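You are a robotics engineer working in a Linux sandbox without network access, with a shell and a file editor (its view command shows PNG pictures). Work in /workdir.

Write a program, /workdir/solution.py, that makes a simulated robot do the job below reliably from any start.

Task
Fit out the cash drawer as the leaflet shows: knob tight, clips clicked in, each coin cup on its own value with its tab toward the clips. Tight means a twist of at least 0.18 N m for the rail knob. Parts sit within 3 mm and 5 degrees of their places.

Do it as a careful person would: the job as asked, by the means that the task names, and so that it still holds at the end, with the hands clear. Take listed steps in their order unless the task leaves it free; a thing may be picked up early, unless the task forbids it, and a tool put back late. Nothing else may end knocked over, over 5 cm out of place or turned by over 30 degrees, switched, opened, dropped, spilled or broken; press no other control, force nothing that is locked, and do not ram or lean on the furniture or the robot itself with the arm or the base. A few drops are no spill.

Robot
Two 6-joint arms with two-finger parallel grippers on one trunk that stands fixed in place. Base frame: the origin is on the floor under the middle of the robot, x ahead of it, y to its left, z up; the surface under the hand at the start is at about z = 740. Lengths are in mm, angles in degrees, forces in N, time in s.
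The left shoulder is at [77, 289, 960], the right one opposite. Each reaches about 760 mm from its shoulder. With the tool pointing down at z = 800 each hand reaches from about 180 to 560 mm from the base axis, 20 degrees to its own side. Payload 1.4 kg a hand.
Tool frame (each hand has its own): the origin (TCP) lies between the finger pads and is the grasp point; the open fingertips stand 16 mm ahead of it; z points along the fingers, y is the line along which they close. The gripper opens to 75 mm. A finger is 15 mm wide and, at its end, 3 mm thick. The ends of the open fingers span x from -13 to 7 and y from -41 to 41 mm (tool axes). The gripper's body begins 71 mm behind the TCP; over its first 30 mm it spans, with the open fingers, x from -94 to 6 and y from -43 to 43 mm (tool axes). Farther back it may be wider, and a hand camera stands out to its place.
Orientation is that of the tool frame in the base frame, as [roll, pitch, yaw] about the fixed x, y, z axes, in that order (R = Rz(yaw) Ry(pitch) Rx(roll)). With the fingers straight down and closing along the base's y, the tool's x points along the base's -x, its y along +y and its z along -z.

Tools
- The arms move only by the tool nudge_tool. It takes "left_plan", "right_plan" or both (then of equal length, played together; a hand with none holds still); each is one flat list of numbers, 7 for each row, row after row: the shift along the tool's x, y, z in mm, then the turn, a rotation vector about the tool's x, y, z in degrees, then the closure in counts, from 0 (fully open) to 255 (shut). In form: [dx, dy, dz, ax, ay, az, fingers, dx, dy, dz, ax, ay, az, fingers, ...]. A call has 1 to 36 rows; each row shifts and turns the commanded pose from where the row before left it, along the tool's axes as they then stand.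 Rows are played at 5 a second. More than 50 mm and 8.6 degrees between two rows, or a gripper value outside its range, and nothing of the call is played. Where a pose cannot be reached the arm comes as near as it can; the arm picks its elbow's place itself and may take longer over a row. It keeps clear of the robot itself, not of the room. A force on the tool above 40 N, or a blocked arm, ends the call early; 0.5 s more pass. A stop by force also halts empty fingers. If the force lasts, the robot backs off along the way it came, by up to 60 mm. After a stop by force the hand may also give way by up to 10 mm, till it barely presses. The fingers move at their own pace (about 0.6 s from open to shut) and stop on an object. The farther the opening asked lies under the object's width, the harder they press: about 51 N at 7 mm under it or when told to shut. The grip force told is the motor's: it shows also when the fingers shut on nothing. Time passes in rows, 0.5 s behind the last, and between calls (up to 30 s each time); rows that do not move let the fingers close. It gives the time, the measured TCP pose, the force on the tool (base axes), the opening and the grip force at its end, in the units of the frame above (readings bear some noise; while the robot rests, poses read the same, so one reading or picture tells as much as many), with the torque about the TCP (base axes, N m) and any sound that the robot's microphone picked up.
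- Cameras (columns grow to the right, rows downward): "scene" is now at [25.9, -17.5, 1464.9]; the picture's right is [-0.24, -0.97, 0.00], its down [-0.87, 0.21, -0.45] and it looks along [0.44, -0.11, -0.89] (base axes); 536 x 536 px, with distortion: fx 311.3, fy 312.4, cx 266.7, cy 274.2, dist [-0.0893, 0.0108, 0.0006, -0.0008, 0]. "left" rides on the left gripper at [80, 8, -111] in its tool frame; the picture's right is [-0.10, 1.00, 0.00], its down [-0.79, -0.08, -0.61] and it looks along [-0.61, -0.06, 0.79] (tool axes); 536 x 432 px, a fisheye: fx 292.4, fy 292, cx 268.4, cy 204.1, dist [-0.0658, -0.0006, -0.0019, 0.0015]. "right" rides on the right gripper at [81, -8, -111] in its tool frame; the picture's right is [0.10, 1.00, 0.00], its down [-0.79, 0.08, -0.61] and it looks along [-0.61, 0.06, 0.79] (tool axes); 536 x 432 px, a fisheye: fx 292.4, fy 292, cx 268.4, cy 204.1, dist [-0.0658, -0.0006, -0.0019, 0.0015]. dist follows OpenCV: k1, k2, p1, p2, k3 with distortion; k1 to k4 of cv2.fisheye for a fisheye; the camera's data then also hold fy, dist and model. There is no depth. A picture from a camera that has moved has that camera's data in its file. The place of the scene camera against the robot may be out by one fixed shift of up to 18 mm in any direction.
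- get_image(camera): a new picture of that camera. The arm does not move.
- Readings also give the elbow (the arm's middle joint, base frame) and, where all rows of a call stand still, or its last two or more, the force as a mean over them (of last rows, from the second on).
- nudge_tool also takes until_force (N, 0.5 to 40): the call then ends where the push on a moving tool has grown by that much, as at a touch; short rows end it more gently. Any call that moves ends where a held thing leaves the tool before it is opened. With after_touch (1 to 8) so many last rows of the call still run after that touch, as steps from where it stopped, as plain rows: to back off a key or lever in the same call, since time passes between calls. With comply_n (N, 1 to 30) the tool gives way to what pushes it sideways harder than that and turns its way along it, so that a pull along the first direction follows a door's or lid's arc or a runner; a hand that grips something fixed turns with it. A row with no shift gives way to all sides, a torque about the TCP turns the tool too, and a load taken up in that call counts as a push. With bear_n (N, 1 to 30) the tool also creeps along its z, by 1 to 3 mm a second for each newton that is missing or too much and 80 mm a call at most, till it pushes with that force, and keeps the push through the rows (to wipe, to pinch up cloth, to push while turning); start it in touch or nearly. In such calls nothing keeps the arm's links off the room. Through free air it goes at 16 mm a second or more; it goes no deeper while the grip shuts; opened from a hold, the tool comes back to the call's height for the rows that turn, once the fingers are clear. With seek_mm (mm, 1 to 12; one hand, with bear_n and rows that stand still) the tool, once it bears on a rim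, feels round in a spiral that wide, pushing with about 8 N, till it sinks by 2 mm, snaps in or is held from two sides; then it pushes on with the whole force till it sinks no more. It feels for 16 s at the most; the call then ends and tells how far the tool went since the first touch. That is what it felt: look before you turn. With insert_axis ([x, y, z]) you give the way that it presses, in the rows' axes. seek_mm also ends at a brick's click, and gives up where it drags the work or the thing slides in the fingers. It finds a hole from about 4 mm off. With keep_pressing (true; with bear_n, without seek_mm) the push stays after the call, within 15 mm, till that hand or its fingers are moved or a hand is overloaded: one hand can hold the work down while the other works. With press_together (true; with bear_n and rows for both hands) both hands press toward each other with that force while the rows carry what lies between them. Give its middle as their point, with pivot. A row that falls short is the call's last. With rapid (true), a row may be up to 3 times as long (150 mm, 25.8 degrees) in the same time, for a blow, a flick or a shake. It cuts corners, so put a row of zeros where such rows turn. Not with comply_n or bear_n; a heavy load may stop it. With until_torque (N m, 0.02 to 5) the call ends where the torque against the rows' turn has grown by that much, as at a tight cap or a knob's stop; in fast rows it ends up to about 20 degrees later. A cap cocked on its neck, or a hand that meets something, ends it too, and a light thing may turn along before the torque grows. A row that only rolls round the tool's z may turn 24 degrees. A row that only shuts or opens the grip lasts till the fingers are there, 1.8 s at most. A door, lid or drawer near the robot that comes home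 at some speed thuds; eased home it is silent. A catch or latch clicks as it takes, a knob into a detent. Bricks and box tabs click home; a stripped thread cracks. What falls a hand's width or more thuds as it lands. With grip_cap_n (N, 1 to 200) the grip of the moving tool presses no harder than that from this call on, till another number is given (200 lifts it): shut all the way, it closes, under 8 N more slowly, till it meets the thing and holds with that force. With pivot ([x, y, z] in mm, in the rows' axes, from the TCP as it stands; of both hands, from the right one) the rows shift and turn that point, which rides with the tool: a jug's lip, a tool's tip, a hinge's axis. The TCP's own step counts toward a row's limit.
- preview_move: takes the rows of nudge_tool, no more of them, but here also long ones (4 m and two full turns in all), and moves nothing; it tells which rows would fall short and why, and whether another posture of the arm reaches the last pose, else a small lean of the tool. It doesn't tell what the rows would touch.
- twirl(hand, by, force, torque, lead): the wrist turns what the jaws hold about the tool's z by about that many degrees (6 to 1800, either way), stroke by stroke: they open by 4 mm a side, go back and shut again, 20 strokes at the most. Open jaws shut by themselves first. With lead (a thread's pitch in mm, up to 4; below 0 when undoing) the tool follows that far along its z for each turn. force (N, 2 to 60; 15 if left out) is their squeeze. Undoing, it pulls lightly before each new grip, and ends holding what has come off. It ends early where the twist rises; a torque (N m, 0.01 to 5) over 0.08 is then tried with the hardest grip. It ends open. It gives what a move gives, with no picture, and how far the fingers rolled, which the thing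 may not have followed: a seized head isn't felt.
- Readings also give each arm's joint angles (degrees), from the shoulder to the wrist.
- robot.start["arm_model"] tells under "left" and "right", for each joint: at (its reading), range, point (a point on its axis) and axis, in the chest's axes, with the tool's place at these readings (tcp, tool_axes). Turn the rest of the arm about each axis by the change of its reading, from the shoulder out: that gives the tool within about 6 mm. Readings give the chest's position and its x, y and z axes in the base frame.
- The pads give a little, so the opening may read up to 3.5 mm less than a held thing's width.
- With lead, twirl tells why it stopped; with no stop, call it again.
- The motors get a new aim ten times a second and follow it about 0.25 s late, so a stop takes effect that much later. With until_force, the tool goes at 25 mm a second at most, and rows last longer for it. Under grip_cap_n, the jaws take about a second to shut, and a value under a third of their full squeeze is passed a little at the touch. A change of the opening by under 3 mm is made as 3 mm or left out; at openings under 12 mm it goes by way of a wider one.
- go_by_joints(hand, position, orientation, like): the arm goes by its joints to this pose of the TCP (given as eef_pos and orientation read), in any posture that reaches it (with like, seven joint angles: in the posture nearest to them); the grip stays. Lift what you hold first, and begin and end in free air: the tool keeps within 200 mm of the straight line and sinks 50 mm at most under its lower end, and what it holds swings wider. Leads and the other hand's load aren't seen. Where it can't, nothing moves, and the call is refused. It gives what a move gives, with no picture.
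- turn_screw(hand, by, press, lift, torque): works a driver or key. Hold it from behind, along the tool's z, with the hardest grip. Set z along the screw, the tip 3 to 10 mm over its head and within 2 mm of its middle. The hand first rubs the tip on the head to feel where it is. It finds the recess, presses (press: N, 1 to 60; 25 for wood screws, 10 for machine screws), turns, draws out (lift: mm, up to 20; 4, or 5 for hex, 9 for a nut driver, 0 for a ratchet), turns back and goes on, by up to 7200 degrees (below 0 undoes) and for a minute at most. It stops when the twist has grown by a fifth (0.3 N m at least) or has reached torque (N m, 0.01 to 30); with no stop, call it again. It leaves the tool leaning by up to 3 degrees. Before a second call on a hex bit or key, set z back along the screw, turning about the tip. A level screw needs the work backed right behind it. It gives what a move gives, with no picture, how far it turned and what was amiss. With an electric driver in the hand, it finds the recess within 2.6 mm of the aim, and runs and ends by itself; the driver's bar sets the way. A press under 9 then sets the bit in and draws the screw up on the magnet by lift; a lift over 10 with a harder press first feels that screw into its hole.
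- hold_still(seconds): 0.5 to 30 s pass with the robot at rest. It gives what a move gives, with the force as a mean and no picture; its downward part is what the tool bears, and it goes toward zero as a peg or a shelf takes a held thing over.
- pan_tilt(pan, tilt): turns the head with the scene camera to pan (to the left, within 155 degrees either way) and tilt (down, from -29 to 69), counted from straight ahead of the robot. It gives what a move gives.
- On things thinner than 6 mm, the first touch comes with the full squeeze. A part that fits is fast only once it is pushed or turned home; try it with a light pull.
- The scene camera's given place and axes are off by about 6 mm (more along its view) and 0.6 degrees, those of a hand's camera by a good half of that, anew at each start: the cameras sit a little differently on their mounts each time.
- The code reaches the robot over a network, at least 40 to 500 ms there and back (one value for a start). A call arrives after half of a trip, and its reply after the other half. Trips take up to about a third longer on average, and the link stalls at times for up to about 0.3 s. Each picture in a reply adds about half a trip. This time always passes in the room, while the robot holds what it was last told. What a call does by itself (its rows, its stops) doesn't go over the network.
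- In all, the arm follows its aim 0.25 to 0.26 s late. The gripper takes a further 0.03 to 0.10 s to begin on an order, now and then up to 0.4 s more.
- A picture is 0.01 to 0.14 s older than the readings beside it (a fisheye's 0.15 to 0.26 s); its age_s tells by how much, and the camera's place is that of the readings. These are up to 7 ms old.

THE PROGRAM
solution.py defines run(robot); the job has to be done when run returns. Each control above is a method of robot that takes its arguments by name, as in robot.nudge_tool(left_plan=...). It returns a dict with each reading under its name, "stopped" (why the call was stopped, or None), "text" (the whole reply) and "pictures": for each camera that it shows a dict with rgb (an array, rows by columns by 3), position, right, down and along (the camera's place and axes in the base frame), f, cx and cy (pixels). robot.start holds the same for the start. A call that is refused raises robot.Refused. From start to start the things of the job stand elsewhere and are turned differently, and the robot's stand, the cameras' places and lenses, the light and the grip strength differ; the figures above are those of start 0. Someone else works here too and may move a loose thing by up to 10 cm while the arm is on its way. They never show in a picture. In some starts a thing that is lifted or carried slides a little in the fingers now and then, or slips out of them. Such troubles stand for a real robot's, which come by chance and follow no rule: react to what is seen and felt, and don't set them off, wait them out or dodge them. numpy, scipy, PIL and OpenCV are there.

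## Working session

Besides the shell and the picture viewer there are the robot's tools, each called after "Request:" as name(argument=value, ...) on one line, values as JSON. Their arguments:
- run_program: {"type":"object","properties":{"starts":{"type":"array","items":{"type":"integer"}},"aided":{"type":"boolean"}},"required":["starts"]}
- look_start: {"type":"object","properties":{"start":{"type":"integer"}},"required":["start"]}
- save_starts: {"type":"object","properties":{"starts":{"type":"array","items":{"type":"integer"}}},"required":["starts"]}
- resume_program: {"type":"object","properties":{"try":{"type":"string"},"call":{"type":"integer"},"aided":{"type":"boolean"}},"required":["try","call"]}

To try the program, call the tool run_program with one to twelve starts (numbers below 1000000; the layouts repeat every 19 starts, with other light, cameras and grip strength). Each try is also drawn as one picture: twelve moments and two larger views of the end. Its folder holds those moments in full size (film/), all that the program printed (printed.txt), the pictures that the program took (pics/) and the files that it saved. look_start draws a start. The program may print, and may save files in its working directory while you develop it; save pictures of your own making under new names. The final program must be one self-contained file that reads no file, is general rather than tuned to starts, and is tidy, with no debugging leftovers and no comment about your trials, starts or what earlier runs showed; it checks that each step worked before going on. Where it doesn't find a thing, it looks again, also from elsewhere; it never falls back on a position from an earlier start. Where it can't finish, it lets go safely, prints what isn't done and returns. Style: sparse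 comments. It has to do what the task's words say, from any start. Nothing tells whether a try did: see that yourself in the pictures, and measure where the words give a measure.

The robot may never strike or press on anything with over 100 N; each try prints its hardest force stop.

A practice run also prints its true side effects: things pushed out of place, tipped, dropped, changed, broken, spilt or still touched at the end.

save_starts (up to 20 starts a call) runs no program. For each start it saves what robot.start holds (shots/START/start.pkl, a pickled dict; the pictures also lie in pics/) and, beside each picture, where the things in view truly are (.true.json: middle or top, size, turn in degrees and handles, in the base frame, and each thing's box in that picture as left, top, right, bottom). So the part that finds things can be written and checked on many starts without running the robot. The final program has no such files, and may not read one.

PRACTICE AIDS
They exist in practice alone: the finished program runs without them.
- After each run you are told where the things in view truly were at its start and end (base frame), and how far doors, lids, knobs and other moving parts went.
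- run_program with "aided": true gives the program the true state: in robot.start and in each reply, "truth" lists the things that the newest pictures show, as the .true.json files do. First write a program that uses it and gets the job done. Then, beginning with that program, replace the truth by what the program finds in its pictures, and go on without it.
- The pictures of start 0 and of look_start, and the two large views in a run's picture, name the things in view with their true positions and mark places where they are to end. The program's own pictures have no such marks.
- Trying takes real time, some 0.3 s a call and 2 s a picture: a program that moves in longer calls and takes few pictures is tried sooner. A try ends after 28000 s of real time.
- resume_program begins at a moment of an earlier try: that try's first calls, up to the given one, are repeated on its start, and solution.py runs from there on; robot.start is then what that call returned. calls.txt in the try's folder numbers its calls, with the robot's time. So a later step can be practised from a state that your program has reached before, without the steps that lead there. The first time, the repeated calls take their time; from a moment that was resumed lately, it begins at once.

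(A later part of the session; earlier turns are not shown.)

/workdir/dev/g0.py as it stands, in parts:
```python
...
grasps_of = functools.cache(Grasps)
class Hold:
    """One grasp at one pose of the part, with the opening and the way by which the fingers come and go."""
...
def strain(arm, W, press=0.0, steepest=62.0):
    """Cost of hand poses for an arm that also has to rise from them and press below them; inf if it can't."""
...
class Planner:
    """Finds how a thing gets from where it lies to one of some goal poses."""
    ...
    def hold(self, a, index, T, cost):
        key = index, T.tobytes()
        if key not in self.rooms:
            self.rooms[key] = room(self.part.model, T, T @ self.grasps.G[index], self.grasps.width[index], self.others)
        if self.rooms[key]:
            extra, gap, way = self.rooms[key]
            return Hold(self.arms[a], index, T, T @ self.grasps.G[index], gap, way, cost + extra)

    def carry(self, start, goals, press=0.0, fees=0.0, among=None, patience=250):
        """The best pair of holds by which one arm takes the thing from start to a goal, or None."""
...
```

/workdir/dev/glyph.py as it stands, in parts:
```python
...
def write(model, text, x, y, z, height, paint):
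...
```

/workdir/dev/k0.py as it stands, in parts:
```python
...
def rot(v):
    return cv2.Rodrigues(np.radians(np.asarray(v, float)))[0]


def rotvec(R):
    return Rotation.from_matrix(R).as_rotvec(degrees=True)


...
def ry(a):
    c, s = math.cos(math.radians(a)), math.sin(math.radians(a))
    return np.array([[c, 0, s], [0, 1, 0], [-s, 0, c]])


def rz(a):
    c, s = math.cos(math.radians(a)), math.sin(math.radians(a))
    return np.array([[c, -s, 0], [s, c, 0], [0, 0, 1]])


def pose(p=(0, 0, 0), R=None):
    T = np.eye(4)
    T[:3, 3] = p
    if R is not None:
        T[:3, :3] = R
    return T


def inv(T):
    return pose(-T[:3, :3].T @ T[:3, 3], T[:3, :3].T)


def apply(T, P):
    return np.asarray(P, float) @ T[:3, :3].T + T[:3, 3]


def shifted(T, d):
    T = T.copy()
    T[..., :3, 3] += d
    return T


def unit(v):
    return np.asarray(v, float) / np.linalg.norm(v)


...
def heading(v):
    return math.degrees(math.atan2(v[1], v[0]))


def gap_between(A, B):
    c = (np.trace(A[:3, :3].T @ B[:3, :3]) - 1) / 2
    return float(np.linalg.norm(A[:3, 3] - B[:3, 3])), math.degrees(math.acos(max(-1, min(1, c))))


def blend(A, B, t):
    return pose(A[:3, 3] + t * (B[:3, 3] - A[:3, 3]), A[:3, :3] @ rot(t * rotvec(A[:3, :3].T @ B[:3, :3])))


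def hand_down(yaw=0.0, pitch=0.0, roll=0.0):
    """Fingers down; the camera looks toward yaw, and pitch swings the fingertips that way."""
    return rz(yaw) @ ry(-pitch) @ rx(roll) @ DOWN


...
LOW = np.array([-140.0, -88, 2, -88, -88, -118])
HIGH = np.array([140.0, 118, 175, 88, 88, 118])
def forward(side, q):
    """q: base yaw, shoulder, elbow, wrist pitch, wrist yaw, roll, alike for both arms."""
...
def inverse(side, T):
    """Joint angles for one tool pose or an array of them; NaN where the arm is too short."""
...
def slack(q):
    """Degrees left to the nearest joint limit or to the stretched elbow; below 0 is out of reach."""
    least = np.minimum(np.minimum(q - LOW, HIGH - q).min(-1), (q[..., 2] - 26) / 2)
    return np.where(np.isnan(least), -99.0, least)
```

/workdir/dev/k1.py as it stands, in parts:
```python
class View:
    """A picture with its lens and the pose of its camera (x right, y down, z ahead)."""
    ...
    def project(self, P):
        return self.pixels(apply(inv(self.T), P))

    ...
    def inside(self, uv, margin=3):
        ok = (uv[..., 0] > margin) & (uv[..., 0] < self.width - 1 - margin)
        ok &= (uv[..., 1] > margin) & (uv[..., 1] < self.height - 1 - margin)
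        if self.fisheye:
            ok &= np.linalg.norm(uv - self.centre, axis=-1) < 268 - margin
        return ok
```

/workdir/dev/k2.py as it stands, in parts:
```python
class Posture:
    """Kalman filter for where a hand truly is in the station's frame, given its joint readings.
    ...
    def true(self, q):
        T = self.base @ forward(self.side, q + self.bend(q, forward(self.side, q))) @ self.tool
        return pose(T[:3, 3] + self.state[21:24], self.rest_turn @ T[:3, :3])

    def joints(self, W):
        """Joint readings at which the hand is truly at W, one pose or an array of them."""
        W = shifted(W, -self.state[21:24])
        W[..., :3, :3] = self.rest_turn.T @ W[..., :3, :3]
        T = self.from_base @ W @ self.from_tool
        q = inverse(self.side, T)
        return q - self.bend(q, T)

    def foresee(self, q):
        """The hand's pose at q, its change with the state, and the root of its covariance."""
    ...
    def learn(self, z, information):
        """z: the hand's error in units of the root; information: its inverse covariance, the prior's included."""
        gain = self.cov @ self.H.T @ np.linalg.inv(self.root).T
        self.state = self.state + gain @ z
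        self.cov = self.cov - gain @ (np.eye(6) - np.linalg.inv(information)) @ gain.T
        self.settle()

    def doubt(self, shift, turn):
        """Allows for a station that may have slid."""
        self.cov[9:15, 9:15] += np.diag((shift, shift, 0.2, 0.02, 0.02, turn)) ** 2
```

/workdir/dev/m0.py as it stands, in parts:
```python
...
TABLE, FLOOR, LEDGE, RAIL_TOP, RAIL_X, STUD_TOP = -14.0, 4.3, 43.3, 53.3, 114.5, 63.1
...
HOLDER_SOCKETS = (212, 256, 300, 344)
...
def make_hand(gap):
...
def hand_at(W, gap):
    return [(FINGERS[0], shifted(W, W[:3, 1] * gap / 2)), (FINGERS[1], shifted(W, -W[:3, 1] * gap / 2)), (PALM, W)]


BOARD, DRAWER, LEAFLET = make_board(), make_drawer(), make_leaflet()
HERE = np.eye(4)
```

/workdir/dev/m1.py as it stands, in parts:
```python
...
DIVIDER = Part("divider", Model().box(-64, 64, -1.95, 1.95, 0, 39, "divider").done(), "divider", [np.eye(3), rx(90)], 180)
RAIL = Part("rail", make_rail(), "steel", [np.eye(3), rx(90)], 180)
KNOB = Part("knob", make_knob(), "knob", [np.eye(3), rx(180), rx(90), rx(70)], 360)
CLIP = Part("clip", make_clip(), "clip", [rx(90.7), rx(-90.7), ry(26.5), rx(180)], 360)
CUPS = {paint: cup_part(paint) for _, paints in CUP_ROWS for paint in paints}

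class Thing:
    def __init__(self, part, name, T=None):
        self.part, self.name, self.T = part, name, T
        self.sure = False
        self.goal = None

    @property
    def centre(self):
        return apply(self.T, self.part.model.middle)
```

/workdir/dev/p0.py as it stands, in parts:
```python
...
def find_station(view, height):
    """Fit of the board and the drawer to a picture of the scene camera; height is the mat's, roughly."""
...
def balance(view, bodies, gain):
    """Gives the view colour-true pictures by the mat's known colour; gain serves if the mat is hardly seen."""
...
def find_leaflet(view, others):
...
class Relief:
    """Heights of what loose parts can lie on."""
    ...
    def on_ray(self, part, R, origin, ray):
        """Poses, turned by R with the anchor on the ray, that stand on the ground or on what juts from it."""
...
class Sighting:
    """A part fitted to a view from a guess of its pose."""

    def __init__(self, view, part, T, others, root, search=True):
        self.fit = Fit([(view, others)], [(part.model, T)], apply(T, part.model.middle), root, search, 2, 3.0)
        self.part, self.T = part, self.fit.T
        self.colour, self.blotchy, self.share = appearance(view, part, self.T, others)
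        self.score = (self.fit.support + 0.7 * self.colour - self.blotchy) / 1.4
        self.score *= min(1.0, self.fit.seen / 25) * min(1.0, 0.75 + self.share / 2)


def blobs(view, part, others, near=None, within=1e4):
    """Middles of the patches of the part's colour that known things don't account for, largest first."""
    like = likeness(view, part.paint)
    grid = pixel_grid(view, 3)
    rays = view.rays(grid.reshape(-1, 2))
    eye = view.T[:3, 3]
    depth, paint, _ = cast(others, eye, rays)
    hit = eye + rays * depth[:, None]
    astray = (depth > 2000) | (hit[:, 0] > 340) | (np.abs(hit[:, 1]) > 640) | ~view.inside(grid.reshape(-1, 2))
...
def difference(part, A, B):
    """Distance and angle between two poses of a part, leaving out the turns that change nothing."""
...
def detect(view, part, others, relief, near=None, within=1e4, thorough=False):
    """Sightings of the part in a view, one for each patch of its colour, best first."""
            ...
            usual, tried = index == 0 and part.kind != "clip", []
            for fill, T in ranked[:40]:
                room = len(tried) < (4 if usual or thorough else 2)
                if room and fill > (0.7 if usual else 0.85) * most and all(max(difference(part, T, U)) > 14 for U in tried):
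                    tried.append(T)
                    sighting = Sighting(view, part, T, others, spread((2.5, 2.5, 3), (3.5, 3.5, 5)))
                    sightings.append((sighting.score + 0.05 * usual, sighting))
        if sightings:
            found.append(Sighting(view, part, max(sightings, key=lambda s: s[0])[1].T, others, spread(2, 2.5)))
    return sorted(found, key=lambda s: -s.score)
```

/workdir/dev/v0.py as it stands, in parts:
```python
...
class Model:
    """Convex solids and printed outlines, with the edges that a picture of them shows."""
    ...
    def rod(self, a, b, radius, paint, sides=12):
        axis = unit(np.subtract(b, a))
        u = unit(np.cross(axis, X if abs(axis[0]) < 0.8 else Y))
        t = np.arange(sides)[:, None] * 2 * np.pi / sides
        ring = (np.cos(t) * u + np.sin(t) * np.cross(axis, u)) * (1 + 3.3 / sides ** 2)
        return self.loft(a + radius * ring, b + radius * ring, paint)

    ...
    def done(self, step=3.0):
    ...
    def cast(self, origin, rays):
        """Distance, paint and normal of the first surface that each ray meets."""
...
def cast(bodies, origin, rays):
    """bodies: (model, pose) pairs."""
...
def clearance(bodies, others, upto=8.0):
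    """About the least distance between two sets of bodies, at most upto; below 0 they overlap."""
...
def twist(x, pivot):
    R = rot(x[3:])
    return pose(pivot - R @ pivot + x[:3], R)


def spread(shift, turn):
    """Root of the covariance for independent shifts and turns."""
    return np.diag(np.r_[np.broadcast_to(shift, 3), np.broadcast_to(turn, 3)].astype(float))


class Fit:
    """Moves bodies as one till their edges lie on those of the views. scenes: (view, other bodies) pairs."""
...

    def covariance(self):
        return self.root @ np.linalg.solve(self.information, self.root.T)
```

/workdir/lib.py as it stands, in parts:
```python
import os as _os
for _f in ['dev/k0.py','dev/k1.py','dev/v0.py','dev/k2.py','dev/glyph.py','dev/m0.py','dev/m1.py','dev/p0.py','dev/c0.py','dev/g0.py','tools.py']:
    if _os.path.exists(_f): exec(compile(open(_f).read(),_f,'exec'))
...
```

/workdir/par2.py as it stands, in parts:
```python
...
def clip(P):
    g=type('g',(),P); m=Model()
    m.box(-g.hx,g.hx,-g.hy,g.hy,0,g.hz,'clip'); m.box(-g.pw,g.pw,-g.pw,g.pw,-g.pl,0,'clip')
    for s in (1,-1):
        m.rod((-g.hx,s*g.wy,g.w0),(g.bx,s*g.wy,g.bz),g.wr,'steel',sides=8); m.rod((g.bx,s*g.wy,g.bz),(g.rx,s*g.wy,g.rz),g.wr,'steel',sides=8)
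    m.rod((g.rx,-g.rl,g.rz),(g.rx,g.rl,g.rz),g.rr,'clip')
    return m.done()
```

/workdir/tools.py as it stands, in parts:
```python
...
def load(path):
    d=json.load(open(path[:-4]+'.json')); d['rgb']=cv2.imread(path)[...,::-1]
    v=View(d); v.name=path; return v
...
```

```bash
cd /workdir; python - <<'E'
s=open('dev/p0.py').read()
s=s.replace('''    def __init__(self, view, part, T, others, root, search=True):
        self.fit = Fit([(view, others)], [(part.model, T)], apply(T, part.model.middle), root, search, 2, 3.0)
''','''    def __init__(self, view, part, T, others, root, pivot=None):
        pivot = apply(T, part.model.middle) if pivot is None else pivot
        self.fit = Fit([(view, others)], [(part.model, T)], pivot, root, True, 2, 3.0)
''')
s=s.replace('''def blobs(''','''def grounded(view, sighting, others, relief):
    """The sighting laid flat on what lies under it, if the picture agrees with that."""
    part, T = sighting.part, sighting.T
    middle = apply(T, part.model.middle)
    up = max((T[:3, :3] @ rest[2] for rest in part.rests), key=lambda v: v[2])
    if part.kind == "knob" and abs(T[2, 2]) < 0.2:
        up = unit(Z - T[:3, 2] * T[2, 2])
    if up[2] < math.cos(math.radians(9)):
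        return sighting
    R = rot(np.degrees(np.cross(up, Z))) @ T[:3, :3]
    eye = view.T[:3, 3]
    flat = relief.on_ray(part, R, eye, unit(middle + R @ (part.anchor - part.model.middle) - eye))
    flat = [Sighting(view, part, U, others, spread((1.5, 1.5, 0.3), (0.3, 0.3, 2))) for U in flat if difference(part, T, U)[0] < 22]
    best = max(flat, key=lambda s: s.score, default=sighting)
    return best if best.score > sighting.score - 0.04 else sighting


def blobs(''')
s=s.replace('''            found.append(Sighting(view, part, max(sightings, key=lambda s: s[0])[1].T, others, spread(2, 2.5)))''',
'''            best = Sighting(view, part, max(sightings, key=lambda s: s[0])[1].T, others, spread(2, 2.5))
            found.append(grounded(view, best, others, relief))''')
open('dev/p0.py','w').write(s)
s=open('dev/m1.py').read()
a=s.index('class Thing')
s=s[:a]+'''class Thing:
    """One loose part: where it is believed to be, whether a hand's camera has seen it there, whether it is fitted."""

    def __init__(self, part, name, T=None):
        self.part, self.name, self.T = part, name, T
        self.sure = self.done = False

    @property
    def body(self):
        return self.part.model, self.T

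    @property
    def centre(self):
        return apply(self.T, self.part.model.middle)
'''
open('dev/m1.py','w').write(s)
E
cat > dev/a1.py <<'E'


class Trouble(Exception):
    """A step did not work out."""


def lowest(bodies):
    return min(apply(T, model.corners)[:, 2].min() for model, T in bodies)


def in_axes(R, root):
    return np.kron(np.eye(2), R) @ root


class Arm:
    """One arm with its camera. Poses named W are the hand's true ones, in the station's frame."""

    def __init__(self, cell, name):
        self.cell, self.name, self.side = cell, name, 1 if name == "left" else -1
        self.read(cell.robot.start)
        self.mount = inv(self.reading) @ View(cell.robot.start["pictures"][name]).T
        self.mount_root = in_axes(self.mount[:3, :3], spread((3, 3, 7), 0.4))
        self.rest = inverse(self.side, pose((300, 520 * self.side, 930), hand_down(30 * self.side)))
        self.aim, self.trim, self.closure, self.gain = self.reading, np.zeros(6), 0.0, np.ones(3)
        self.posture = self.held = self.grip = self.width = None

    def read(self, reply):
        R = Rotation.from_euler("xyz", reply[self.name + "_orientation"], degrees=True).as_matrix()
        self.reading = pose(reply[self.name + "_eef_pos"], R)
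        self.q, self.gap = inverse(self.side, self.reading), reply[self.name + "_finger_gap"]
        self.force, self.torque = np.array(reply[self.name + "_force"]), np.array(reply[self.name + "_torque"])

    @property
    def W(self):
        return self.posture.true(self.q)

    def bodies(self, W, gap=None):
        held = [(self.held.part.model, W @ self.grip)] if self.held else []
        return hand_at(W, self.gap if gap is None else gap) + held

    def order(self, W):
        """The pose to command for the hand to be at W."""
        q = self.posture.joints(twist(self.trim, W[:3, 3]) @ W)
        if slack(q) < 0:
            raise Trouble("out of reach")
        return forward(self.side, q)

    def play(self, poses, gaps=None, pace=45.0, **options):
        """Plays commanded poses, each with an opening or None. Tells why the arm stopped early, if it did."""
        rows, last = [], self.aim
        for T, gap in zip(poses, gaps or [None] * len(poses)):
            if gap is not None:
                self.closure = float(np.clip(255 - gap * 255 / 75, 0, 255))
            far, turn = gap_between(last, T)
            count = max(1, math.ceil(far / pace), math.ceil(turn / 8.4))
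            rows += [(blend(last, T, (i + 1) / count), self.closure) for i in range(count)]
            last = T
        for first in range(0, len(rows), 36):
            plan, last = [], self.aim
            for T, closure in rows[first:first + 36]:
                step, last = inv(last) @ T, T
                plan += [*map(float, step[:3, 3]), *map(float, rotvec(step[:3, :3])), closure]
            reply = self.cell.call("nudge_tool", **{self.name + "_plan": plan}, **options)
            self.aim = self.reading if reply["stopped"] else last
            if reply["stopped"]:
                log("STOP", self.name, reply["stopped"])  #D
                return reply["stopped"]

    def glide(self, W, gap=None, pace=25.0, **options):
        return self.play([self.order(W)], [gap], pace, **options)

    def miss(self, W):
        here = self.W
        return np.r_[W[:3, 3] - here[:3, 3], rotvec(W[:3, :3] @ here[:3, :3].T)]

    def correct(self, W):
        """Lets later commands make up for what the hand now lacks of W."""
        self.trim = np.clip(self.trim + self.miss(W) * np.repeat((1, 0.7), 3), *np.outer((-1, 1), np.repeat((7, 2), 3)))

    def raised(self, W, height):
        up = Z * max(0.0, height - lowest(self.bodies(W)))
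        inward = unit((apply(self.posture.base, self.posture.foot) - W[:3, 3]) * (1, 1, 0))
        for pull in (0, 25, 50, 90, -40):
            if slack(self.posture.joints(shifted(W, up + inward * pull))) > 1.5:
                return [shifted(W, np.minimum(up, 30)), shifted(W, up + inward * pull)]
        return [shifted(W, np.minimum(up, 30))]

    def arc(self, A, B):
        """Hand poses from A to B with the joints turning evenly."""
        first, last = self.posture.joints(A), self.posture.joints(B)
        count = max(1, math.ceil(np.abs(last - first).max() / 7.5))
        while True:
            path = [self.posture.true(first + (last - first) * i / count) for i in range(count + 1)]
            if all(far < 44 and turn < 8.2 for far, turn in map(gap_between, path, path[1:])):
                return path[1:]
            count += 1

    def routes(self, A, B):
        """Ways from A to B as rise, passage and descent, plain ones first."""
        far, turn = gap_between(A, B)
        if far < 130 and turn < 35:
            yield [], [blend(A, B, t) for t in np.linspace(0, 1, int(far / 20 + turn / 6) + 2)[1:]], []
        for height in (92, 140, 200):
            rise, descent = self.raised(A, height), self.raised(B, height)[::-1]
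            yield rise, self.arc(rise[-1], descent[0]), descent[1:] + [B]
            middle = (self.posture.joints(rise[-1]) + self.posture.joints(descent[0])) / 2
            middle[1:5] = 20, 85, 60, 0
            middle = self.posture.true(middle)
            yield rise, self.arc(rise[-1], middle) + self.arc(middle, descent[0]), descent[1:] + [B]

    def travel(self, W, gap=None):
        """Goes to W by a way that is clear of all that is known."""
        self.trim, start = np.zeros(6), self.W
        if slack(self.posture.joints(W)) < 0.5:
            raise Trouble("out of reach")
        if slack(self.q) < 0.5:
            start = self.posture.true(np.clip(np.nan_to_num(self.q, nan=30), LOW + (1, 1, 26, 1, 1, 1), HIGH - 1))
        others, wide = self.cell.obstacles(self), max(self.gap, gap or 0)

        def free(U):
            return clearance(self.bodies(U, wide), others, 14)

        for rise, passage, descent in self.routes(start, W):
            need = min(12, free(rise[-1] if rise else start) - 1, free(passage[-1]) - 1)
            if all(slack(self.posture.joints(U)) > 0.3 for U in rise + passage + descent) and all(
                    free(U) >= max(need, 3 if rise else 1) for U in passage):
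                path = rise + (passage if rise else passage[-1:]) + descent
                path = [U for U, before in zip(path, [start] + path) if max(gap_between(U, before)) > 0.3] or [W]
                stopped = self.play([self.order(U) for U in path], [None] * min(len(rise), len(path) - 1) + [gap] * len(path))
                if not stopped and np.linalg.norm(self.miss(W)[:3]) > 8:
                    self.aim = self.reading
                    stopped = self.glide(W)
                if stopped or np.linalg.norm(self.miss(W)[:3]) > 8:
                    raise Trouble(stopped or "the arm fell short")
                return
        raise Trouble("no free way")

    def park(self):
        if np.abs(self.q - self.rest).max() > 5:
            self.travel(self.posture.true(self.rest))

    def picture(self):
        time.sleep(0.25)
        return View(self.cell.call("get_image", camera=self.name)["pictures"][self.name])

    def calibrate(self):
        """Finds how the camera sits on the hand from the fingers in a picture."""
        view = self.picture()
        view.T = self.mount
        fit = Fit([(view, [(BOARD, inv(self.W))])], [(make_hand(round(self.gap, 1)), HERE)], self.mount[:3, 3], self.mount_root, spacing=3)
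        log("mount", self.name, self.mount_root @ fit.z, fit.support, fit.seen)  #D
        if fit.support > 0.35:
            z, information = fit.tempered(40)
            self.mount = inv(twist(self.mount_root @ z, self.mount[:3, 3])) @ self.mount
            self.mount_root = self.mount_root @ np.linalg.cholesky(np.linalg.inv(information))
        return fit.support > 0.35

    def look(self, marks=None):
        """A picture, with the camera placed by the fixed things in it."""
        view, cell = self.picture(), self.cell
        marks = marks or [(BOARD, HERE), (DRAWER, HERE)]
        for again in (False, True):
            W = self.posture.foresee(self.q)
            view.T = W @ self.mount
            others = [body for body in cell.seen(None, self) if all(body[0] is not model for model, _ in marks)]
            vague = np.linalg.norm(self.posture.root[:3]) > 6
            fit = Fit([(view, others)], marks, W[:3, 3], self.posture.root, starts=6 if vague else 2)
            view.placed = fit.seen > (120 if vague else 20) and fit.support > (0.42 if vague else 0.3)
            log("look", self.name, W[:3, 3], "fix", self.posture.root @ fit.z, "sup %.2f" % fit.support, fit.seen, view.placed)  #D
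            if view.placed:
                z, information = fit.tempered(30)
                self.posture.learn(-z, information)
            if view.placed or again or fit.seen < 150:
                break
            self.posture.doubt(5, 0.7)
        view.T = self.W @ self.mount
        if self.held:
            self.held.T = self.W @ self.grip
        self.gain = balance(view, cell.seen(None, self), self.gain)
        return view
E
python - <<'E'
s=open('/workdir/dev/v0.py').read()
a=s.index('    def covariance(self)')
s=s[:a]+'''    def tempered(self, count):
        """The result and its information if the samples are worth only so many independent ones."""
        share, one = min(1.0, count / max(self.seen, 1)), np.eye(len(self.z))
        information = one + share * (self.information - one)
        return np.linalg.solve(information, share * self.information @ self.z), information
'''
open('/workdir/dev/v0.py','w').write(s)
E
```

```text
(no output)
```

```bash
cd /workdir; python - <<'E'
s=open('dev/m1.py').read()
s=s.replace('''

class Thing:''','''HOMES = {DIVIDER: [pose((-85, y, 0)) for y in (215, 255, 295)], RAIL: [pose((0, 400, 8))],
         CLIP: [pose((135.4, y, 47.7), ry(-2.1)) for y in HOLDER_SOCKETS]}


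class Thing:''')
open('dev/m1.py','w').write(s)
s=open('dev/p0.py').read()
s=s.replace('''    middle = apply(T, part.model.middle)
    up = max(''','''    for home in HOMES.get(part, ()):
        if max(difference(part, T, home)) < 7:
            home = home if T[:3, 0] @ home[:3, 0] > 0 else home @ pose(R=rz(180))
            return Sighting(view, part, home, others, spread((1.5, 1, 0.3), (0.7, 0.5, 1)))
    middle = apply(T, part.model.middle)
    up = max(''')
open('dev/p0.py','w').write(s)
E
cat > dev/c1.py <<'E'


SURE = 0.55
TRUNK = Model().rod((0, 0, 600), (0, 0, 1500), 75, "hand", 8).done(25)


class Cell:
    """The robot and what it knows of the station."""

    def __init__(self, robot):
        self.robot, self.arms = robot, []
        self.arms = [Arm(self, "left"), Arm(self, "right")]
        self.fixed, self.trunk, self.scene, self.scene_gain = [(BOARD, HERE), (DRAWER, HERE)], None, None, np.ones(3)
        self.dividers = [Thing(DIVIDER, "divider") for _ in range(3)]
        self.rail, self.knob = Thing(RAIL, "rail"), Thing(KNOB, "knob")
        self.clips = [Thing(CLIP, "clip") for _ in range(4)]
        self.cups = {paint: Thing(part, paint + " cup") for paint, part in CUPS.items()}
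        self.things = self.dividers + [self.rail, self.knob] + self.clips + list(self.cups.values())

    def call(self, name, **arguments):
        reply = getattr(self.robot, name)(**arguments)
        for arm in self.arms:
            arm.read(reply)
        return reply

    def other(self, arm):
        return self.arms[arm is self.arms[0]]

    def lying(self, but=None):
        return [t for t in self.things if t is not but and t.T is not None and all(arm.held is not t for arm in self.arms)]

    def standing(self, but=None):
        """All but the hands and what they hold."""
        return self.fixed + [self.trunk] + [t.body for t in self.lying(but)]

    def obstacles(self, arm):
        other = self.other(arm)
        return self.standing() + other.bodies(other.W)

    def seen(self, but, arm=None):
        """What a camera can expect to see."""
        bodies = self.fixed + [t.body for t in self.lying(but) if t.sure]
        for each in self.arms if arm else ():
            if each is arm or np.abs(each.q - each.rest).max() > 5:
                bodies.append((make_hand(round(each.gap)), each.W))
            if each.held not in (None, but):
                bodies.append((each.held.part.model, each.W @ each.grip))
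        return bodies

    def relief(self, but=None):
        return Relief([(BOARD, HERE), (DRAWER, HERE)] + [t.body for t in self.lying(but) if t.done])

    def begin(self):
        for arm in self.arms:
            count = math.ceil(np.abs(arm.rest - arm.q).max() / 5) + 1
            arm.play([forward(arm.side, arm.q + (arm.rest - arm.q) * (i + 1) / count) for i in range(count)])
        for pan, tilt in ((0, 60), (-12, 54), (12, 66)):
            self.call("pan_tilt", pan=pan, tilt=tilt)
            view = View(self.call("get_image", camera="scene")["pictures"]["scene"])
            fit = find_station(view, 754)
            log("station", fit.T[:3, 3], fit.support)  #D
            if fit.support > 0.3:
                break
        else:
            raise Trouble("the drawer is not in sight")
        station = pose((*fit.T[:2, 3], 754), rz(heading(fit.T[:3, 0])))
        self.trunk, self.scene_pose = (TRUNK, inv(station)), inv(fit.T)
        for arm in self.arms:
            arm.posture = Posture(arm.side, station)
        self.overview(view)
        leaflet = find_leaflet(self.scene, self.fixed)
        self.fixed.append((LEAFLET, pose((210, 0, TABLE)) if leaflet is None else leaflet))
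        for arm in self.arms:
            self.warm_up(arm)

    def overview(self, view=None):
        if view is None:
            for arm in self.arms:
                arm.park()
            view = View(self.call("get_image", camera="scene")["pictures"]["scene"])
        view.T = self.scene_pose @ view.T
        fit = Fit([(view, [t.body for t in self.lying() if t.sure])], self.fixed[:2], np.zeros(3), spread((4, 4, 1), (0.2, 0.2, 1)))
        view.T = inv(fit.move) @ view.T
        self.scene, self.scene_gain = view, balance(view, self.seen(None), self.scene_gain)

    def viewpoint(self, target, arms=None, past=()):
        """An arm and a pose from which its camera has a near and open view of the target, unlike the past ones."""
        found, standing = [], self.standing()
        for arm in arms or self.arms:
            ahead = heading(target - apply(arm.posture.base, arm.posture.foot))
            poses = [pose(target - R @ (28, 0, far), R) for far in (85, 115, 160) for yaw in range(-120, 121, 30)
                     for pitch in (-15, 0, 12, 25, 38) for roll in (0, 20, -20)
                     for R in [hand_down(ahead + yaw, pitch, roll)]]
            poses = np.array([shifted(W, Z * max(0, 100 - W[2, 3])) for W in poses])
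            eyes = (poses @ arm.mount)[:, :3, 3]
            far = np.linalg.norm(eyes - target, axis=1)
            costs = strain(arm, poses) + far / 70 + 3 * (1 - (eyes - target)[:, 2] / far)
            costs += sum(2 * np.exp(-np.linalg.norm(eyes - eye, axis=1) / 70) for eye in past)
            costs += 1.0 * (np.abs(self.other(arm).q - self.other(arm).rest).max() > 5)
            around = target + np.array([(0, 0, 0), (14, 0, 0), (-14, 0, 0), (0, 14, 0), (0, -14, 0)])
            for k in np.argsort(costs)[:70]:
                if np.isfinite(costs[k]) and clearance(arm.bodies(poses[k], 75), standing, 20) >= 20:
                    rays = (around - eyes[k]) / np.linalg.norm(around - eyes[k], axis=1, keepdims=True)
                    hidden = (cast(self.seen(None), eyes[k], rays)[0] < far[k] - 45).mean()
                    found.append((costs[k] + 3 * hidden, arm, poses[k]))
        if not found:
            raise Trouble("no place to look from")
        return min(found, key=lambda f: f[0])[1:]

    def look_at(self, target, arms=None, past=()):
        arm, W = self.viewpoint(np.array(target, float), arms, past)
        self.other(arm).park()
        arm.travel(W, 75)
        return arm, arm.look()

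    def warm_up(self, arm):
        """Learns where the camera sits on the hand and where the hand truly is."""
        self.other(arm).park()
        arm.travel(pose((-95, 330 * arm.side, 135), hand_down(35 * arm.side, -8)), 75)
        good = 0
        for gap in (75, 30, 55, 15):
            if good < 2:
                arm.play([arm.aim], [gap])
                good += arm.calibrate()
        past = []
        for target in ((-60, 150, 20), (40, 230, 20), (0, 100, 20), (-60, 260, 0)):
            if len(past) < 1 or np.linalg.norm(arm.posture.root[:3]) > 6 and not view.placed:
                view = self.look_at(np.multiply(target, (1, arm.side, 1)), [arm], past)[1]
                past.append(view.T[:3, 3])
        if not view.placed:
            raise Trouble("the %s hand's camera can't make out the drawer" % arm.name)
        (self.survey_left if arm.side > 0 else self.survey_right)(arm)

    def survey_left(self, arm):
        for target in ((-70, 290, 15), (90, 290, 25)):
            view = self.look_at(target, [arm])[1]
            for part, homes in HOMES.items():
                for home in homes:
                    self.check_home(view, arm, part, home)

    def survey_right(self, arm):
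        pass

    def check_home(self, view, arm, part, home):
        alike = [t for t in self.things if t.part is part]
        if all(t.sure for t in alike) or any(t.sure and difference(part, t.T, home)[0] < 10 for t in alike):
            return
        others = self.seen(None, arm) + [(p.model, T) for p, homes in HOMES.items() for T in homes if T is not home]
        sighting = Sighting(view, part, home, others, spread((1.5, 1, 0.5), (0.7, 0.7, 1)))
        log("home", part.kind, home[:3, 3], sighting)  #D
        if sighting.score > SURE:
            thing = next(t for t in alike if not t.sure)
            thing.T, thing.sure = sighting.T, True

    def spot(self, view, arm, thing, thorough=False):
        """Updates a thing from a hand's picture. Tells whether it was seen."""
        part, others, relief = thing.part, self.seen(thing, arm), self.relief(thing)
        found = []
        if thing.sure:
            sighting = Sighting(view, part, thing.T, others, spread(2, 2.5))
            found = [grounded(view, sighting, others, relief)]
            log("track", thing.name, found[0])  #D
            if found[0].share < 0.5 and found[0].score < SURE:
                return False
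        if not found or found[0].score < SURE:
            found += detect(view, part, others, relief, None if thing.T is None else thing.centre, 160, thorough)[:1]
            log("detect", thing.name, *found)  #D
        best = max(found, key=lambda s: s.score, default=None)
        if best and best.score > SURE:
            thing.T, thing.sure = best.T, True
        elif not best or best.score < 0.3 or not thing.sure:
            thing.sure = False
        return bool(best) and best.score > SURE

    def review(self, view, arm, thing):
        """Updates the thing and the loose things around it. Tells whether the thing was seen."""
        seen = self.spot(view, arm, thing)
        for other in self.lying(thing):
            if not other.done and thing.T is not None and np.linalg.norm(other.centre - thing.centre) < 115:
                if view.inside(view.project(other.centre), 30):
                    self.spot(view, arm, other)
        return seen
E
cat > dev/dbg.py <<'E'


import os, pickle
np.set_printoptions(precision=1, suppress=True, linewidth=200)
CLOCK = {"t": 0.0, "n": 0}


def log(*items):
    print("%.0f #%d" % (CLOCK["t"], CLOCK["n"]), *items, flush=True)


def brief(T):
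    return "%s r%s" % (T[:3, 3], rotvec(T[:3, :3]))


Sighting.__str__ = lambda s: "<%.2f sup%.2f n%d col%.2f bl%.2f sh%.2f %s>" % (s.score, s.fit.support, s.fit.seen, s.colour, s.blotchy, s.share, brief(s.T))
Hold.__str__ = lambda h: "<%s c%.2f tilt%.0f tip%s y%s gap%.0f>" % (h.arm.name, h.cost, np.degrees(np.arccos(-h.W[2, 2])), apply(inv(h.T) @ h.W, (0, 0, 16)), (inv(h.T) @ h.W)[:3, 1], h.gap)
_call, _look = Cell.call, Arm.look


def state_of(cell):
    return dict(things=[(t.T, t.sure, t.done) for t in cell.things], leaflet=[T for _, T in cell.fixed[2:]], trunk=cell.trunk and cell.trunk[1],
                scene_pose=getattr(cell, "scene_pose", None), scene_gain=cell.scene_gain,
                arms=[({k: v for k, v in vars(a).items() if k not in ("cell", "posture", "held")}, a.posture and dict(vars(a.posture)),
                       a.held and cell.things.index(a.held)) for a in cell.arms])


def restore(cell, s):
    for t, v in zip(cell.things, s["things"]):
        t.T, t.sure, t.done = v
    cell.fixed += [(LEAFLET, T) for T in s["leaflet"]]
    cell.trunk, cell.scene_pose, cell.scene_gain = (TRUNK, s["trunk"]), s["scene_pose"], s["scene_gain"]
    for a, (v, p, h) in zip(cell.arms, s["arms"]):
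        vars(a).update(v)
        a.posture = Posture(a.side, HERE)
        vars(a.posture).update(p)
        a.held = None if h is None else cell.things[h]


def call(cell, name, **arguments):
    os.makedirs("state", exist_ok=True)
    pickle.dump(state_of(cell), open("state/%d.pkl" % CLOCK["n"], "wb"))
    reply = _call(cell, name, **arguments)
    CLOCK["t"], CLOCK["n"] = reply["time_s"], CLOCK["n"] + 1
    cell.reply = reply
    for line in reply["text"].split("\n"):
        if "sound" in line or "heard" in line:
            log("SOUND", line)
    return reply


Cell.call = call


def resumed(cell):
    if cell.robot.start["time_s"] == 0:
        return False
    folder, n = open("/workdir/resume.txt").read().split()
    restore(cell, pickle.load(open("/workdir/runs/%s/state/%s.pkl" % (folder, n), "rb")))
    CLOCK["n"] = int(n)
    for a in cell.arms:
        a.read(cell.robot.start)
    return True
E
cat > dev/e5.py <<'E'


def take(cell, thing, hold, force=30):
    arm = hold.arm
    cell.other(arm).park()
    G, width = inv(hold.T) @ hold.W, grasps_of(thing.part.kind).width[hold.index]
    arm.travel(shifted(hold.W, hold.way * 45), hold.gap)
    cell.review(arm.look(), arm, thing)
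    W = thing.T @ G
    arm.glide(shifted(W, hold.way * 14)); log('miss', arm.miss(shifted(W, hold.way * 14)))
    arm.correct(shifted(W, hold.way * 14))
    arm.glide(W); log('miss', arm.miss(W))
    arm.play([arm.aim], [0], grip_cap_n=force); log('gap', arm.gap, cell.reply[arm.name + '_grasp_force'], arm.miss(W))
    grip = inv(arm.W) @ thing.T
    pad = grip @ G
    grip = twist(np.r_[0, -pad[1, 3], 0, np.degrees(np.cross(pad[:3, 1], Y))], pad[:3, 3]) @ grip
    arm.held, arm.grip, arm.width = thing, grip, width


def inspect(cell, arm, view):
    thing, W = arm.held, arm.W
    s = Sighting(view, thing.part, W @ arm.grip, cell.seen(thing, arm), in_axes(W[:3, :3], spread((1.2, 0.6, 1.0), (0.6, 1.5, 0.6))), W[:3, 3])
    new = inv(W) @ s.T
    log('held', s, 'change', (new @ inv(arm.grip))[:3, 3], rotvec((new @ inv(arm.grip))[:3, :3]))
    arm.grip, thing.T = new, s.T


def run(robot):
    cell = Cell(robot)
    if not resumed(cell):
        cell.begin()
    for thing, y in zip(cell.dividers, (-75, 0, 75)):
        first, last = Planner(cell.arms[:1], thing, cell.standing(thing)).carry(thing.T, [pose((39.6, y, FLOOR), rz(a)) for a in (0, 180)], 8)
        log(first, last)
        take(cell, thing, first)
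        arm, goal = first.arm, last.T
        def at(h): return shifted(goal, Z * h) @ inv(arm.grip)
        def where(tag):
            D = arm.W @ arm.grip @ inv(goal); log(tag, (arm.W @ arm.grip)[:3, 3] - goal[:3, 3], rotvec(D[:3, :3]), 'F', arm.force)
        arm.travel(at(60))
        inspect(cell, arm, arm.look([(DRAWER, HERE)])); where('60')
        arm.glide(at(50)); where('50'); arm.correct(at(50))
        arm.glide(at(43)); where('43')
        inspect(cell, arm, arm.look([(DRAWER, HERE)])); where('43')
        arm.correct(at(43))
        arm.glide(at(29), pace=4); where('29')
        inspect(cell, arm, arm.look([(DRAWER, HERE)])); where('29')
        if arm.miss(at(29))[2] < -2.5:
            arm.play([arm.order(shifted(at(29), (0.12 * i * math.cos(i), 0.12 * i * math.sin(i), 0))) for i in range(24)] + [arm.order(at(29))]); where('wiggled')
        if arm.miss(at(29))[2] > -2.5:
            arm.glide(at(-4), pace=8); where('down')
        inspect(cell, arm, arm.look([(DRAWER, HERE)])); where('end')
        arm.play([arm.aim], [16]); arm.held = None; thing.done = True
        arm.glide(shifted(arm.W, Z * 60))
        cell.spot(arm.look([(DRAWER, HERE)]), arm, thing)
E
cat > mk.sh <<'E'
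#!/bin/bash
cd /workdir/dev; cat k0.py k1.py v0.py k2.py glyph.py m0.py m1.py p0.py g0.py a1.py c1.py $(ls s?.py 2>/dev/null) dbg.py "$@" > ../solution.py; cd ..; python -m py_compile solution.py
E
chmod +x mk.sh; ./mk.sh e5.py
```

```text
(no output)
```

Request:
run_program(starts=[3], aided=true)

```text
start 3: the program crashed; ended at 7 s after 4 calls; force stops 0; side effects: none; picture: runs/009_start3/film.png
truly, at the start (base frame, mm): note divider middle [340.0, 175.0, 774.0], turned -90.0 degrees; note divider middle [340.0, 215.0, 774.0], turned -90.0 degrees; note divider middle [340.0, 255.0, 774.0], turned -90.0 degrees; clip rail middle [425.0, 360.0, 767.0], turned 0.0 degrees; coin cup middle [471.0, -424.0, 780.0], turned 101.0 degrees; coin cup middle [385.0, -275.0, 780.0], turned -90.0 degrees; coin cup middle [567.0, -385.0, 780.0], turned -11.0 degrees; coin cup middle [305.0, -275.0, 780.0], turned -90.0 degrees; coin cup middle [299.0, -487.0, 775.0], turned -178.0 degrees; coin cup middle [547.0, -303.0, 780.0], turned -27.0 degrees; coin cup middle [305.0, -380.0, 780.0], turned -90.0 degrees; coin cup middle [465.0, -275.0, 780.0], turned -90.0 degrees; rail knob middle [388.0, 316.0, 767.0], turned -5.0 degrees; note clip middle [525.0, 304.0, 787.0], turned -90.0 degrees; note clip middle [524.0, 260.0, 787.0], turned -90.0 degrees; note clip middle [525.0, 216.0, 787.0], turned -90.0 degrees
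truly, at the end (base frame, mm): note divider middle [340.0, 175.0, 774.0], turned -90.0 degrees; note divider middle [340.0, 215.0, 774.0], turned -90.0 degrees; note divider middle [340.0, 255.0, 774.0], turned -90.0 degrees; clip rail middle [425.0, 360.0, 767.0], turned 0.0 degrees; coin cup middle [471.0, -424.0, 780.0], turned 101.0 degrees; coin cup middle [385.0, -275.0, 780.0], turned -90.0 degrees; coin cup middle [567.0, -385.0, 780.0], turned -11.0 degrees; coin cup middle [305.0, -275.0, 780.0], turned -90.0 degrees; coin cup middle [299.0, -487.0, 775.0], turned -178.0 degrees; coin cup middle [547.0, -303.0, 780.0], turned -27.0 degrees; coin cup middle [305.0, -380.0, 780.0], turned -90.0 degrees; coin cup middle [465.0, -275.0, 780.0], turned -90.0 degrees; rail knob middle [388.0, 316.0, 767.0], turned -5.0 degrees; note clip middle [525.0, 304.0, 787.0], turned -90.0 degrees; note clip middle [524.0, 260.0, 787.0], turned -90.0 degrees; note clip middle [525.0, 216.0, 787.0], turned -90.0 degrees
Traceback (most recent call last):
  File "solution.py", line 1765, in run
    cell.begin()
    ~~~~~~~~~~^^
  File "solution.py", line 1548, in begin
    view = View(self.call("get_image", camera="scene")["pictures"]["scene"])
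                ~~~~~~~~~^^^^^^^^^^^^^^^^^^^^^^^^^^^^^
  File "solution.py", line 1714, in call
    reply = _call(cell, name, **arguments)
  File "solution.py", line 1512, in call
    arm.read(reply)
    ~~~~~~~~^^^^^^^
  File "solution.py", line 1337, in read
    R = Rotation.from_euler("xyz", reply[self.name + "_orientation"], degrees=True).as_matrix()
                                   ~~~~~^^^^^^^^^^^^^^^^^^^^^^^^^^^^
KeyError: 'left_orientation'
```

```bash
cd /workdir; python - <<'E'
s=open('dev/a1.py').read()
s=s.replace('''        self.mount = inv(self.reading) @ View''','''        self.mount = self.stated_mount = inv(self.reading) @ View''')
s=s.replace('''        return View(self.cell.call("get_image", camera=self.name)["pictures"][self.name])
''','''        view = View(self.cell.call("get_image", camera=self.name)["pictures"][self.name])
        self.reading = view.T @ inv(self.stated_mount)
        self.q = inverse(self.side, self.reading)
        return view
''')
open('dev/a1.py','w').write(s)
s=open('dev/c1.py').read()
s=s.replace('''        for arm in self.arms:
            arm.read(reply)
''','''        for arm in self.arms if "left_eef_pos" in reply else ():
            arm.read(reply)
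''')
open('dev/c1.py','w').write(s)
s=open('dev/dbg.py').read()
s=s.replace('reply["time_s"], CLOCK','reply.get("time_s", CLOCK["t"]), CLOCK')
open('dev/dbg.py','w').write(s)
E
./mk.sh e5.py
```

```text
(no output)
```

Request:
run_program(starts=[3], aided=true)

```text
start 3: the program crashed; ended at 71 s after 47 calls; force stops 0; side effects: cd divider1 is still touched; picture: runs/010_start3/film.png
truly, at the start (base frame, mm): note divider middle [340.0, 175.0, 774.0], turned -90.0 degrees; note divider middle [340.0, 215.0, 774.0], turned -90.0 degrees; note divider middle [340.0, 255.0, 774.0], turned -90.0 degrees; clip rail middle [425.0, 360.0, 767.0], turned 0.0 degrees; coin cup middle [471.0, -424.0, 780.0], turned 101.0 degrees; coin cup middle [385.0, -275.0, 780.0], turned -90.0 degrees; coin cup middle [567.0, -385.0, 780.0], turned -11.0 degrees; coin cup middle [305.0, -275.0, 780.0], turned -90.0 degrees; coin cup middle [299.0, -487.0, 775.0], turned -178.0 degrees; coin cup middle [547.0, -303.0, 780.0], turned -27.0 degrees; coin cup middle [305.0, -380.0, 780.0], turned -90.0 degrees; coin cup middle [465.0, -275.0, 780.0], turned -90.0 degrees; rail knob middle [388.0, 316.0, 767.0], turned -5.0 degrees; note clip middle [525.0, 304.0, 787.0], turned -90.0 degrees; note clip middle [524.0, 260.0, 787.0], turned -90.0 degrees; note clip middle [525.0, 216.0, 787.0], turned -90.0 degrees
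truly, at the end (base frame, mm): note divider middle [462.0, -115.0, 794.0], turned -90.0 degrees; note divider middle [340.0, 215.0, 774.0], turned -90.0 degrees; note divider middle [340.0, 255.0, 774.0], turned -90.0 degrees; clip rail middle [425.0, 360.0, 767.0], turned 0.0 degrees; coin cup middle [471.0, -424.0, 780.0], turned 101.0 degrees; coin cup middle [385.0, -275.0, 780.0], turned -90.0 degrees; coin cup middle [567.0, -385.0, 780.0], turned -11.0 degrees; coin cup middle [305.0, -275.0, 780.0], turned -90.0 degrees; coin cup middle [299.0, -487.0, 775.0], turned -178.0 degrees; coin cup middle [547.0, -303.0, 780.0], turned -27.0 degrees; coin cup middle [305.0, -380.0, 780.0], turned -90.0 degrees; coin cup middle [465.0, -275.0, 780.0], turned -90.0 degrees; rail knob middle [388.0, 316.0, 767.0], turned -5.0 degrees; note clip middle [525.0, 304.0, 787.0], turned -90.0 degrees; note clip middle [525.0, 216.0, 787.0], turned -90.0 degrees; note clip middle [599.0, 144.0, 759.0], turned 48.0 degrees
[ 0.3 -1.6  0.1] F [ 2.  -2.6  0. ]
49 #32 50 [-1.6 -0.6 51.6] [ 0.3 -0.3 -0.1] F [-7.4 12.  -0.2]
50 #33 43 [-0.9  1.5 41.9] [0.  0.2 0. ] F [-0.8 -0.2  1. ]
50 #34 look left [ 29.3 -73.1  76. ] fix [ 0.8  0.1 -0.4  0.  -0.1  0.1] sup 0.74 561 True
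50 #34 held <0.93 sup0.80 n99 col0.94 bl0.16 sh0.85 [ 39.2 -73.4  47. ] r[-0.1 -0.2  0.1]> change [-0.5 -0.   0.4] [ 0.1 -0.4 -0.1]
50 #34 43 [-0.4  1.6 42.7] [-0.1 -0.2  0.1] F [-0.8 -0.2  1. ]
51 #35 29 [-1.1  1.6 33.7] [0.6 0.4 0. ] F [-3.5 -2.2  9.8]
51 #36 look left [ 28.8 -73.4  67.3] fix [ 0.8  0.8 -2.   0.   0.   0.2] sup 0.73 585 True
51 #36 held <0.83 sup0.76 n91 col0.85 bl0.19 sh0.86 [ 39.5 -74.2  38.4] r[ 0.4 -2.7  0.1]> change [ 1.4 -0.4  0.8] [ 0.1 -3.1 -0.2]
51 #36 29 [-0.1  0.8 34.1] [ 0.4 -2.7  0.1] F [-3.5 -2.2  9.8]
58 #37 wiggled [ 2.4 -2.3 29.2] [ 0.   0.3 -0.1] F [-1.3  1.4  1.6]
59 #38 down [ 4.1 -1.2 11.4] [ 0.2 -1.2  0.1] F [-1.8 -1.7 20.6]
59 #39 look left [ 33.9 -75.6  46.1] fix [-0.1  0.4 -1.4 -0.4  0.7 -0.4] sup 0.27 658 False
59 #39 look left [ 33.9 -75.6  46.1] fix [-0.5 -0.3 -3.3  0.1  0.3 -0. ] sup 0.72 649 True
59 #39 held <0.71 sup0.57 n75 col0.88 bl0.19 sh0.82 [ 44.9 -76.2  19.2] r[-0.4  1.7  0. ]> change [-2.   0.1 -0.6] [ 0.6  3.  -0.1]
59 #39 end [ 5.3 -1.2 14.9] [-0.4  1.7  0. ] F [-1.8 -1.7 20.6]
62 #42 look left [ 32.9 -77.5  92.2] fix [ 1.2 -0.7  1.2 -0.  -0.5 -0.1] sup 0.64 512 True
62 #42 track divider <0.94 sup0.81 n109 col0.95 bl0.15 sh1.00 [ 43.7 -76.5  22.8] r[-0.3  9.9  1.1]>
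62 #42 <left c0.16 tilt15 tip[ 0.8 -0.  16.6] y[-0.  1.  0.] gap20> <left c0.46 tilt15 tip[ 0.8  0.  16.6] y[0. 1. 0.] gap20>
67 #44 look left [-88.6 255.5  77.2] fix [ 0.2 -1.9 -0.4 -0.2  0.2  0.1] sup 0.61 802 True
67 #44 track divider <0.96 sup0.84 n135 col0.83 bl0.07 sh1.00 [-83.7 255.   -0. ] r[ 0.5 -0.  -0.3]>
67 #44 track divider <0.91 sup0.75 n182 col0.89 bl0.11 sh1.00 [-84.3 294.2  -0.1] r[-0.1  0.2 -0.2]>
68 #45 miss [-0.1  0.3 -2.3  0.  -0.1 -0.4]
69 #46 miss [-1.8 -0.   0.9  0.1 -0.1 -0.3]
71 #47 gap 3.2 31.9 [-1.6  0.1  1.4  0.1 -0.2  0.2]
Traceback (most recent call last):
  File "solution.py", line 1777, in run
    arm.travel(at(60))
    ~~~~~~~~~~^^^^^^^^
  File "solution.py", line 1445, in travel
    raise Trouble("no free way")
<run_path>.Trouble: no free way
```

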